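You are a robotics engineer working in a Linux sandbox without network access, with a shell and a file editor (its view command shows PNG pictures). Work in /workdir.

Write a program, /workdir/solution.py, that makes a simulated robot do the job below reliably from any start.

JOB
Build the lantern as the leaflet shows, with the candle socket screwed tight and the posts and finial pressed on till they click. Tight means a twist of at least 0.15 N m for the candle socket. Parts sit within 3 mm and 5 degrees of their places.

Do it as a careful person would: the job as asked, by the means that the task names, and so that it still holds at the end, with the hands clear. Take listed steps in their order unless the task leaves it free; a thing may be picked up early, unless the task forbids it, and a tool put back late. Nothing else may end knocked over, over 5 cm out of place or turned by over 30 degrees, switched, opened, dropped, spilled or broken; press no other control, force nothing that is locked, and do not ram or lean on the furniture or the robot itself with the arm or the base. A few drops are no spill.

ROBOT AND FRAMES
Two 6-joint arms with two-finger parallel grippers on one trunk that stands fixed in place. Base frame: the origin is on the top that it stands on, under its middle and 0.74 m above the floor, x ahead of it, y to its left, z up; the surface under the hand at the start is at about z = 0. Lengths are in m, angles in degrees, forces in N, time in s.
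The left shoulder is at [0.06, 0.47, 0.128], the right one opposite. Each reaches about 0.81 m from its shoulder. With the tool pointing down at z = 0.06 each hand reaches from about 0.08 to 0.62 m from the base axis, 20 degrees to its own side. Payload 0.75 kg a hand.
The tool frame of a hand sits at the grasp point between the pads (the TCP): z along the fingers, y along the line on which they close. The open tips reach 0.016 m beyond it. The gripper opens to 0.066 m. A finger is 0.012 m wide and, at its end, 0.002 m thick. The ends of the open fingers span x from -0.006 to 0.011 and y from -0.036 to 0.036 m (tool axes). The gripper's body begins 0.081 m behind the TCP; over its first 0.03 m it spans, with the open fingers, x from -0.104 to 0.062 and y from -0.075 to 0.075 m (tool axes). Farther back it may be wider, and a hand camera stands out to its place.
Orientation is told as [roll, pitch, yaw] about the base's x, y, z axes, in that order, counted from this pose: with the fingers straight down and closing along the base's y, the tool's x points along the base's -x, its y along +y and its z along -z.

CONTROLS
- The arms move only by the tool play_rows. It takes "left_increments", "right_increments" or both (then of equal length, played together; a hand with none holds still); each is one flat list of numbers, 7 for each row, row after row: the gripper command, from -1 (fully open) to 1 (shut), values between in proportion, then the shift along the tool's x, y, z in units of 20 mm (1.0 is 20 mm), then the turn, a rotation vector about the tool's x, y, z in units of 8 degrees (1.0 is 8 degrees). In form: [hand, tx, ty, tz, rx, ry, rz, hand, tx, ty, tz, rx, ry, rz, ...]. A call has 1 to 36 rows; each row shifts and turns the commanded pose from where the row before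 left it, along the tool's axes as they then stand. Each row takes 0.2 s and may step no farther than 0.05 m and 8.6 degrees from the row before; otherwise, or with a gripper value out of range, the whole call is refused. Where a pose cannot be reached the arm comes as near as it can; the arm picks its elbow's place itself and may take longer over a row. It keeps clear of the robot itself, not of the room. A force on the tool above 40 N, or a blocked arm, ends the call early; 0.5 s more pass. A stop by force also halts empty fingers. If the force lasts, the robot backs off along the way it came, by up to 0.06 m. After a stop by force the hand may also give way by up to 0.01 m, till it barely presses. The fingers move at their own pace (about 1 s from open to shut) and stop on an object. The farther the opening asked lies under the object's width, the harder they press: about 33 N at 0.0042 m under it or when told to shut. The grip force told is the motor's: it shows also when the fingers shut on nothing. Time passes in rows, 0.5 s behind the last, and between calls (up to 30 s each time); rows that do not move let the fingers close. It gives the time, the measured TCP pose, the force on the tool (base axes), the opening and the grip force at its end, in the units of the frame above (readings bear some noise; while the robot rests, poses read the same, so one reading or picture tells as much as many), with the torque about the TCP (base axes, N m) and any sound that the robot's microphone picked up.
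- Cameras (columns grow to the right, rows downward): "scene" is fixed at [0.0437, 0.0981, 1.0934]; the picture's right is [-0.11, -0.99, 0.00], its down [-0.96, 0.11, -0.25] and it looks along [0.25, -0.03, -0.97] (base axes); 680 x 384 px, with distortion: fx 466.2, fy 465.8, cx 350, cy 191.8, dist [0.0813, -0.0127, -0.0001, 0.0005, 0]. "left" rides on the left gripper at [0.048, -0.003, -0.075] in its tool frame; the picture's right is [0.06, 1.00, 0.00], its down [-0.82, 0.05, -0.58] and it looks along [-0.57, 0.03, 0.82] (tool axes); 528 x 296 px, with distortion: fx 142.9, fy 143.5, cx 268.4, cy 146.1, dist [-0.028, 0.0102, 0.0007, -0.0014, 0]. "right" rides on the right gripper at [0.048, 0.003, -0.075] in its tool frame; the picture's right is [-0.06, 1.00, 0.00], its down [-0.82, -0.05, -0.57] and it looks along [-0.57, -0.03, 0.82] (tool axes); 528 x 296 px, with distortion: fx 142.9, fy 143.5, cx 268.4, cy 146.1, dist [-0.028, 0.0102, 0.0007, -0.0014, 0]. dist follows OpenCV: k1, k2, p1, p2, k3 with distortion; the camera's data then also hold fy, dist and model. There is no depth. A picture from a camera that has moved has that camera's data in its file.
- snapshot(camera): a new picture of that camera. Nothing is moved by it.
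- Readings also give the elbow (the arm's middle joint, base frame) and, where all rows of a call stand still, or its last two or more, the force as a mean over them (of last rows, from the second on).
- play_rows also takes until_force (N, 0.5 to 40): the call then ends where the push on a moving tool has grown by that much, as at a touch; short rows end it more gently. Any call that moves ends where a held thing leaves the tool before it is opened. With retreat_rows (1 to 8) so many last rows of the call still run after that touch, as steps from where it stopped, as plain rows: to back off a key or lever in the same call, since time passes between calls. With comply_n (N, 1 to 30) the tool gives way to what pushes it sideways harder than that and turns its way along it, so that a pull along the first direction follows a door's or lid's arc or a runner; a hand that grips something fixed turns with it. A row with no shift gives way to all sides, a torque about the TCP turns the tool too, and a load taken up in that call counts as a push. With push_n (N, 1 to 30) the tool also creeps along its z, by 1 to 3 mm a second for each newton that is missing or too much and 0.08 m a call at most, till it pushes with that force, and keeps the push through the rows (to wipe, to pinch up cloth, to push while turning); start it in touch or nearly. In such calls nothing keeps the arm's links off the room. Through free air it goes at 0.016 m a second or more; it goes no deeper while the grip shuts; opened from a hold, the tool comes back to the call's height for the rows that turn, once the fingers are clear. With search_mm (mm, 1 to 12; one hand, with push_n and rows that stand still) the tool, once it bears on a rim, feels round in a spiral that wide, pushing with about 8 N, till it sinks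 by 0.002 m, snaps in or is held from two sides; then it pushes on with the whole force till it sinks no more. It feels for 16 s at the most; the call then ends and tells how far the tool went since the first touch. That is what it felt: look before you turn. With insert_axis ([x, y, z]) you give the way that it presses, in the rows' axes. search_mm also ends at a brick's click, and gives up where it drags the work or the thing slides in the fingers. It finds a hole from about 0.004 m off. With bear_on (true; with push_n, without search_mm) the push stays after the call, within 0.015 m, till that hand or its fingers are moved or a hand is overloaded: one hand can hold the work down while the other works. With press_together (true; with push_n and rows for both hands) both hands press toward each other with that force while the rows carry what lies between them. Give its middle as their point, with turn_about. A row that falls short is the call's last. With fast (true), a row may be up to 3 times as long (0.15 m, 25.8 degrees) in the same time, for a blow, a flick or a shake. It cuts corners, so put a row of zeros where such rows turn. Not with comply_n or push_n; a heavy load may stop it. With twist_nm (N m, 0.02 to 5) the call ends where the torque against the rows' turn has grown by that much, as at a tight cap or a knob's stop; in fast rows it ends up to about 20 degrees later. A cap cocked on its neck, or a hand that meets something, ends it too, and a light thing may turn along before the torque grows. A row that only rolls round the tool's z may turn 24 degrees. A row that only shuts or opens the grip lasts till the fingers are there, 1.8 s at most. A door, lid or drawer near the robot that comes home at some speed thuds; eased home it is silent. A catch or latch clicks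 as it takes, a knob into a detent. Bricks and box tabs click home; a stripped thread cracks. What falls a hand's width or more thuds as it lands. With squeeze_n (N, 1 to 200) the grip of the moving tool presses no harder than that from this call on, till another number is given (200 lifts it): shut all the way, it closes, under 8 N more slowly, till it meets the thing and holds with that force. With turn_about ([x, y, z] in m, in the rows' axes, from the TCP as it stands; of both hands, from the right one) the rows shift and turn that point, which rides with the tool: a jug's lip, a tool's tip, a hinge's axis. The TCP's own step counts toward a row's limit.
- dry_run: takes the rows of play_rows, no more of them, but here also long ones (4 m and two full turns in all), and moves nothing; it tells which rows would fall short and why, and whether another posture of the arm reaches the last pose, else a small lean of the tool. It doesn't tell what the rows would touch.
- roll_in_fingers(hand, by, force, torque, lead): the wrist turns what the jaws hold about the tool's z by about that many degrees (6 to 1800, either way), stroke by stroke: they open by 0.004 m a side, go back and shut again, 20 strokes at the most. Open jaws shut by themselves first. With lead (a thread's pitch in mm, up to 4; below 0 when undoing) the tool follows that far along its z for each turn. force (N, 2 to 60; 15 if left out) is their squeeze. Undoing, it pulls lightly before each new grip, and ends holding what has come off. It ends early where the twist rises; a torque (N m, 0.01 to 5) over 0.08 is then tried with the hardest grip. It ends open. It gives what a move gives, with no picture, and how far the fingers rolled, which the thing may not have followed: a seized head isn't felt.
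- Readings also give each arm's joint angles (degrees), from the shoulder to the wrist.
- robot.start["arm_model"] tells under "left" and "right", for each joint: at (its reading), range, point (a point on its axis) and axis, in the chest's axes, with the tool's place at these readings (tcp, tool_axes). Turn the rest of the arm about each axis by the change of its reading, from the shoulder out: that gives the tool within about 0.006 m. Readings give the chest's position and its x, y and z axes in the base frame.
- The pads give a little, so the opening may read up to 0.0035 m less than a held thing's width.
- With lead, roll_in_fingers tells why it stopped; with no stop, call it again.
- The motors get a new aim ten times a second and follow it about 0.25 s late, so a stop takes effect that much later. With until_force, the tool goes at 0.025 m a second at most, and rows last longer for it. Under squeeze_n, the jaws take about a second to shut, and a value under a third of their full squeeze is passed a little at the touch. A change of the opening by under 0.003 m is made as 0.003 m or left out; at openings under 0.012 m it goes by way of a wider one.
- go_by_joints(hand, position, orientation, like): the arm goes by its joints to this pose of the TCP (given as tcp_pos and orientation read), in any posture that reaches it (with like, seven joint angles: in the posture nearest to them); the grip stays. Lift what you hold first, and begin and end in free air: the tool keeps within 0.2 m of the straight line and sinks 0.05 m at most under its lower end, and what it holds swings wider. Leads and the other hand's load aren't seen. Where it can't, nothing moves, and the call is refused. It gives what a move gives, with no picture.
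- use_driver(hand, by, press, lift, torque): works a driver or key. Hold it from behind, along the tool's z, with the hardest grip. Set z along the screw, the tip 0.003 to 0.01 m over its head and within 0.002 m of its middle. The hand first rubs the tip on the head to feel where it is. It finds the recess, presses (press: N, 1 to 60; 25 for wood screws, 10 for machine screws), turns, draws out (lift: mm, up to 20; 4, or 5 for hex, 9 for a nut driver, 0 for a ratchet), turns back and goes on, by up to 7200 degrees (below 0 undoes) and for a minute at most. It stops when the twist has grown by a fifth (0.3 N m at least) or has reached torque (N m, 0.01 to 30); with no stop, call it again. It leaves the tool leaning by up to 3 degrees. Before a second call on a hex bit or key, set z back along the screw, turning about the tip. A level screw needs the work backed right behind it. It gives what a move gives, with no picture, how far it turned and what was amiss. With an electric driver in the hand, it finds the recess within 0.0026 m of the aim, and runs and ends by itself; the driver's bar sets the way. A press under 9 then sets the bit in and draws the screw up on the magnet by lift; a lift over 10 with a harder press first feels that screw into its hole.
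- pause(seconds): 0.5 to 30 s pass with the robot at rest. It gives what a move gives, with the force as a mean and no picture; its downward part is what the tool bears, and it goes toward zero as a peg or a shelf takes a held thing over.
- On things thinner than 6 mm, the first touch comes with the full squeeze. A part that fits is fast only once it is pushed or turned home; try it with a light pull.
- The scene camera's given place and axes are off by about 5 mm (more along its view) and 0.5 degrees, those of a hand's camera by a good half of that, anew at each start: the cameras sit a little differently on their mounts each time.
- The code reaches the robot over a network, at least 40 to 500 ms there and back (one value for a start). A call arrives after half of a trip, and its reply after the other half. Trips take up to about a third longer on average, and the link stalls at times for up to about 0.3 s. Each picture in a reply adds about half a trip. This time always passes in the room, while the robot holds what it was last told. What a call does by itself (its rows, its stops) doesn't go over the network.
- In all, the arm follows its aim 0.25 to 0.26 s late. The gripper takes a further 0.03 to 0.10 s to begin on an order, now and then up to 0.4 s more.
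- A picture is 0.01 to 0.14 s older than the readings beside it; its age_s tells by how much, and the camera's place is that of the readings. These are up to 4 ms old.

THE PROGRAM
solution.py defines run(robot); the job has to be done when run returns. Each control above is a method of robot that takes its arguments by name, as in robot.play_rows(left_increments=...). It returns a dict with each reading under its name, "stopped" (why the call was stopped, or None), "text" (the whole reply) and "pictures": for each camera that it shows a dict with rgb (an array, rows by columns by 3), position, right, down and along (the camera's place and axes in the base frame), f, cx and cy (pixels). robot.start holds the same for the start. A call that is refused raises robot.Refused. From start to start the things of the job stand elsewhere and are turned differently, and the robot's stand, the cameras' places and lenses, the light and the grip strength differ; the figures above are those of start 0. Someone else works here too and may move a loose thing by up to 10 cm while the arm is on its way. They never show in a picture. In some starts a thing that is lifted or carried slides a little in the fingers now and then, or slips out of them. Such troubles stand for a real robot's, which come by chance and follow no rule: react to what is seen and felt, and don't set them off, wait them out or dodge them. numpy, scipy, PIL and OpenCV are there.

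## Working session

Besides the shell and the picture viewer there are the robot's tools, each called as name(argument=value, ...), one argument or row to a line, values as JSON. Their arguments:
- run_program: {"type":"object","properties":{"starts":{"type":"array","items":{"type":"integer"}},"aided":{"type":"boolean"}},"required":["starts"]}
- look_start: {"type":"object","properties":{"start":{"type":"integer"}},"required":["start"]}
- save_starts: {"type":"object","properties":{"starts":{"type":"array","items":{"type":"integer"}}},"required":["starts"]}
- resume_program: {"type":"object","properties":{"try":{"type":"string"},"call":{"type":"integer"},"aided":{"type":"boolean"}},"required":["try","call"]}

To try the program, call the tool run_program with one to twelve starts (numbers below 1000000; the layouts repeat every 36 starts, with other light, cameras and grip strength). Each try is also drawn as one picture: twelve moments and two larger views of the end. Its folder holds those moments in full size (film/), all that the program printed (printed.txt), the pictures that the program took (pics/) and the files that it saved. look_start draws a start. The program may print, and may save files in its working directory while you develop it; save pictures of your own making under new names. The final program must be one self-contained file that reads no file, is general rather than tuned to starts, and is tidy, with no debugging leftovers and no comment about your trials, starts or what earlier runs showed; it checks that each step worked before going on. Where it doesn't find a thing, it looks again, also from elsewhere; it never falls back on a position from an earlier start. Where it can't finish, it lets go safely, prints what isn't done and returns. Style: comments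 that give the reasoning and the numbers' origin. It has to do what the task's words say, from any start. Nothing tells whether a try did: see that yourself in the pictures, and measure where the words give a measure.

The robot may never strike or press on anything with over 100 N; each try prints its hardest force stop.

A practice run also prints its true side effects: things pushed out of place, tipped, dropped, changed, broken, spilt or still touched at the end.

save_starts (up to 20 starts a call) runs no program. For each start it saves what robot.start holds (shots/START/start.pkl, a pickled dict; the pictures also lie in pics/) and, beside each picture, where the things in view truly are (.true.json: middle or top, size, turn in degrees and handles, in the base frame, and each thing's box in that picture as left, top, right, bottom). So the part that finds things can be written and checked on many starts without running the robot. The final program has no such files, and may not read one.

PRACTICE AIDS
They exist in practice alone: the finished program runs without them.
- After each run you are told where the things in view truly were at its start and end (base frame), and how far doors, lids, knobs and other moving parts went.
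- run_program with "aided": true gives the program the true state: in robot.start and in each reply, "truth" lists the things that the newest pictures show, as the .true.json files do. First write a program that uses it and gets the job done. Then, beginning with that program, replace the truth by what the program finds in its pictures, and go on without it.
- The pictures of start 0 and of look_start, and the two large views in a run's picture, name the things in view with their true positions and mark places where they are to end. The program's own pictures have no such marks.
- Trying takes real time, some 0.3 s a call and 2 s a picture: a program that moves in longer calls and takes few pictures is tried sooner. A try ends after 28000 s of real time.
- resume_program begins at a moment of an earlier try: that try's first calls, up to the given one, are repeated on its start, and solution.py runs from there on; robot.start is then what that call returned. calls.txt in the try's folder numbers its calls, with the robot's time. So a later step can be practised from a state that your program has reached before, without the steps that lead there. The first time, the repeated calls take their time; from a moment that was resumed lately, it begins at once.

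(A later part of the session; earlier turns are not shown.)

View /workdir/v/b.png

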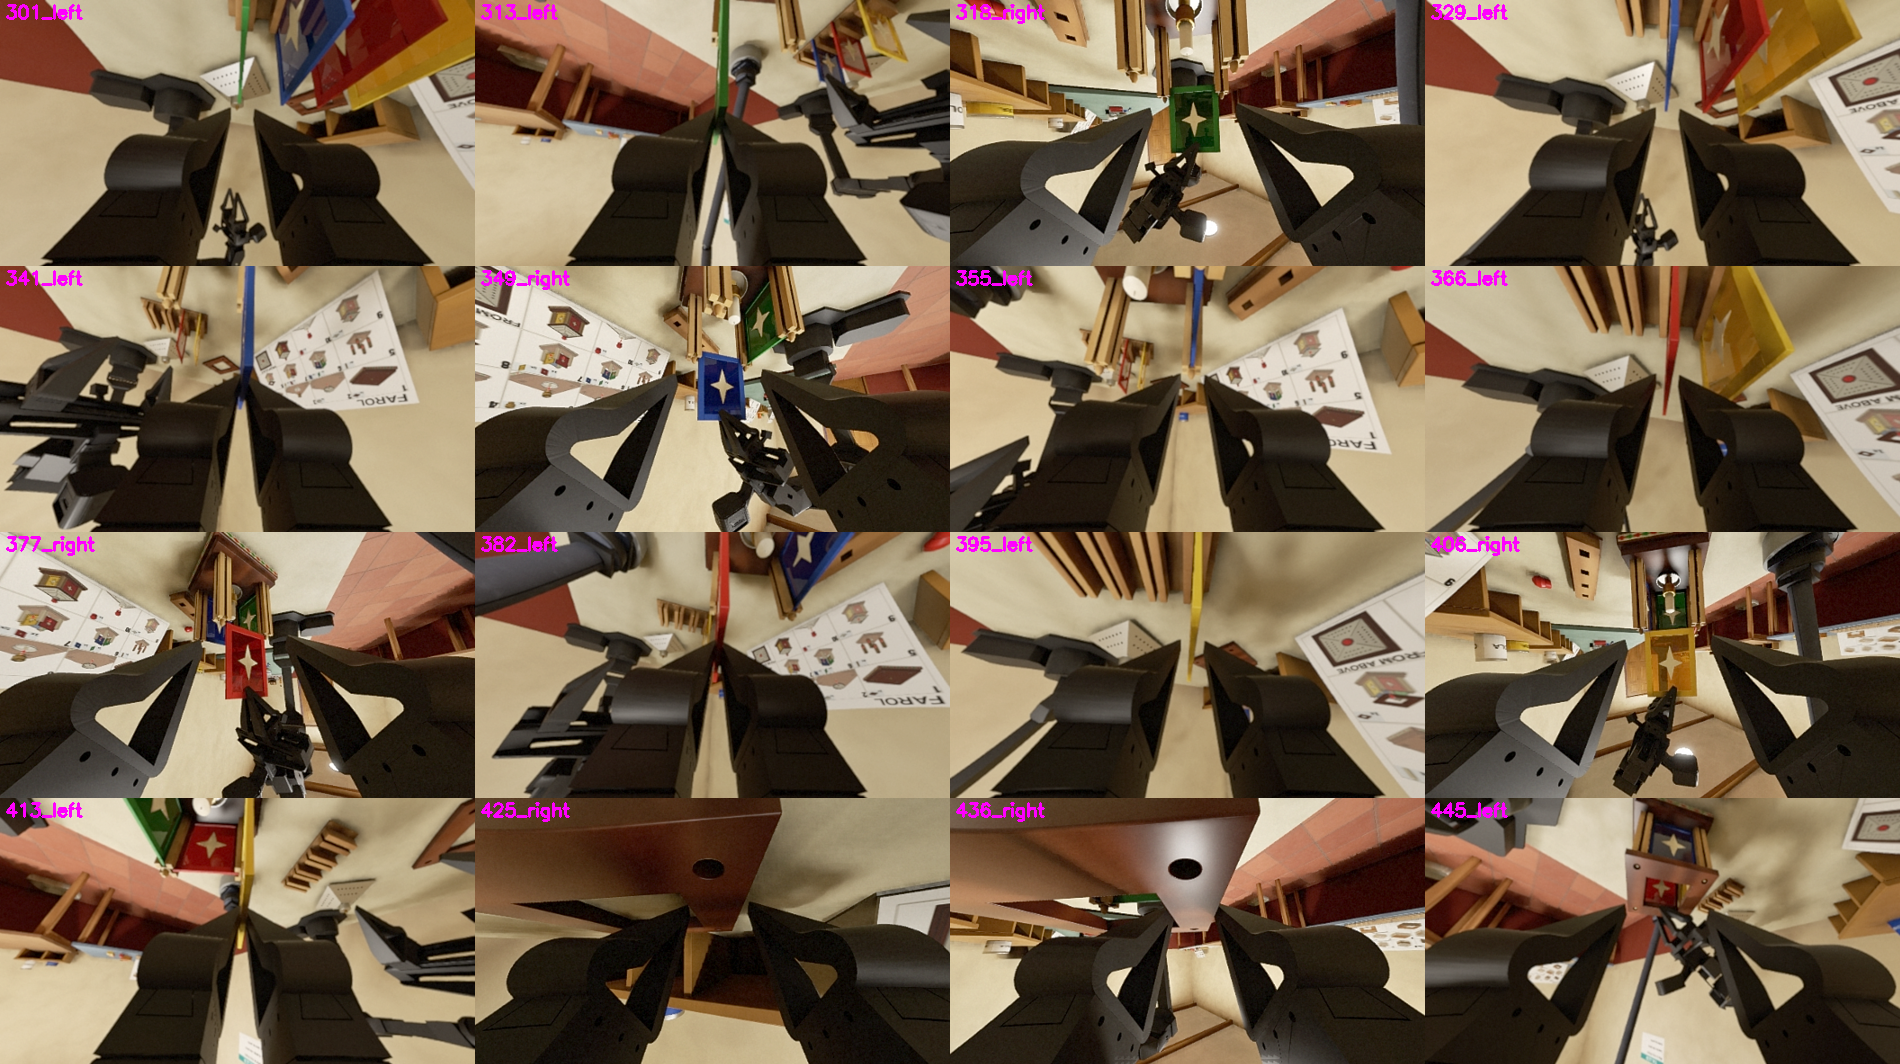

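View /workdir/v/c.png

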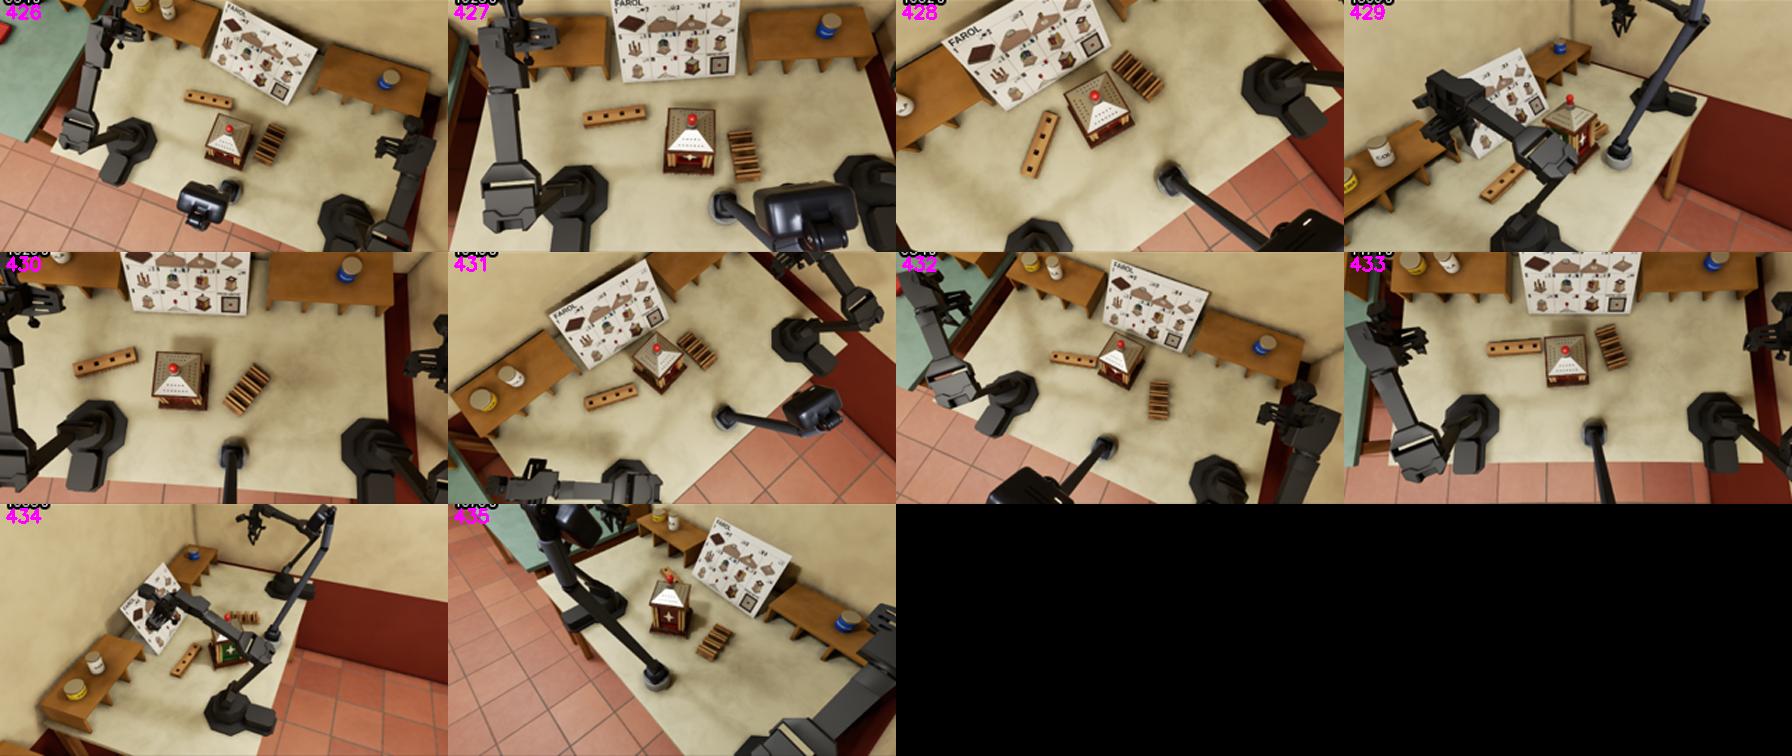

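View /workdir/runs/041_start429/film.png

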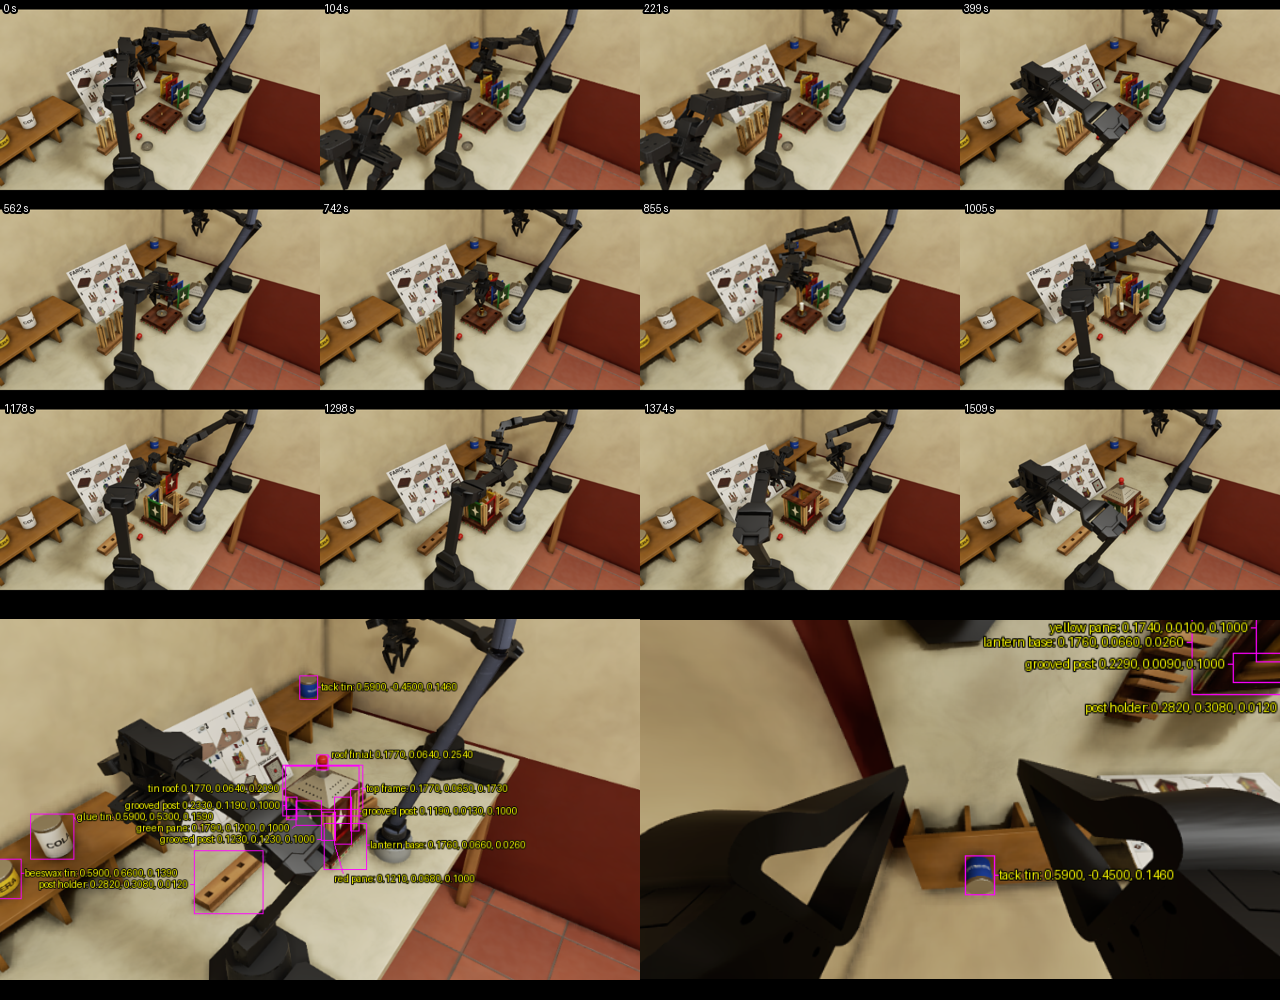

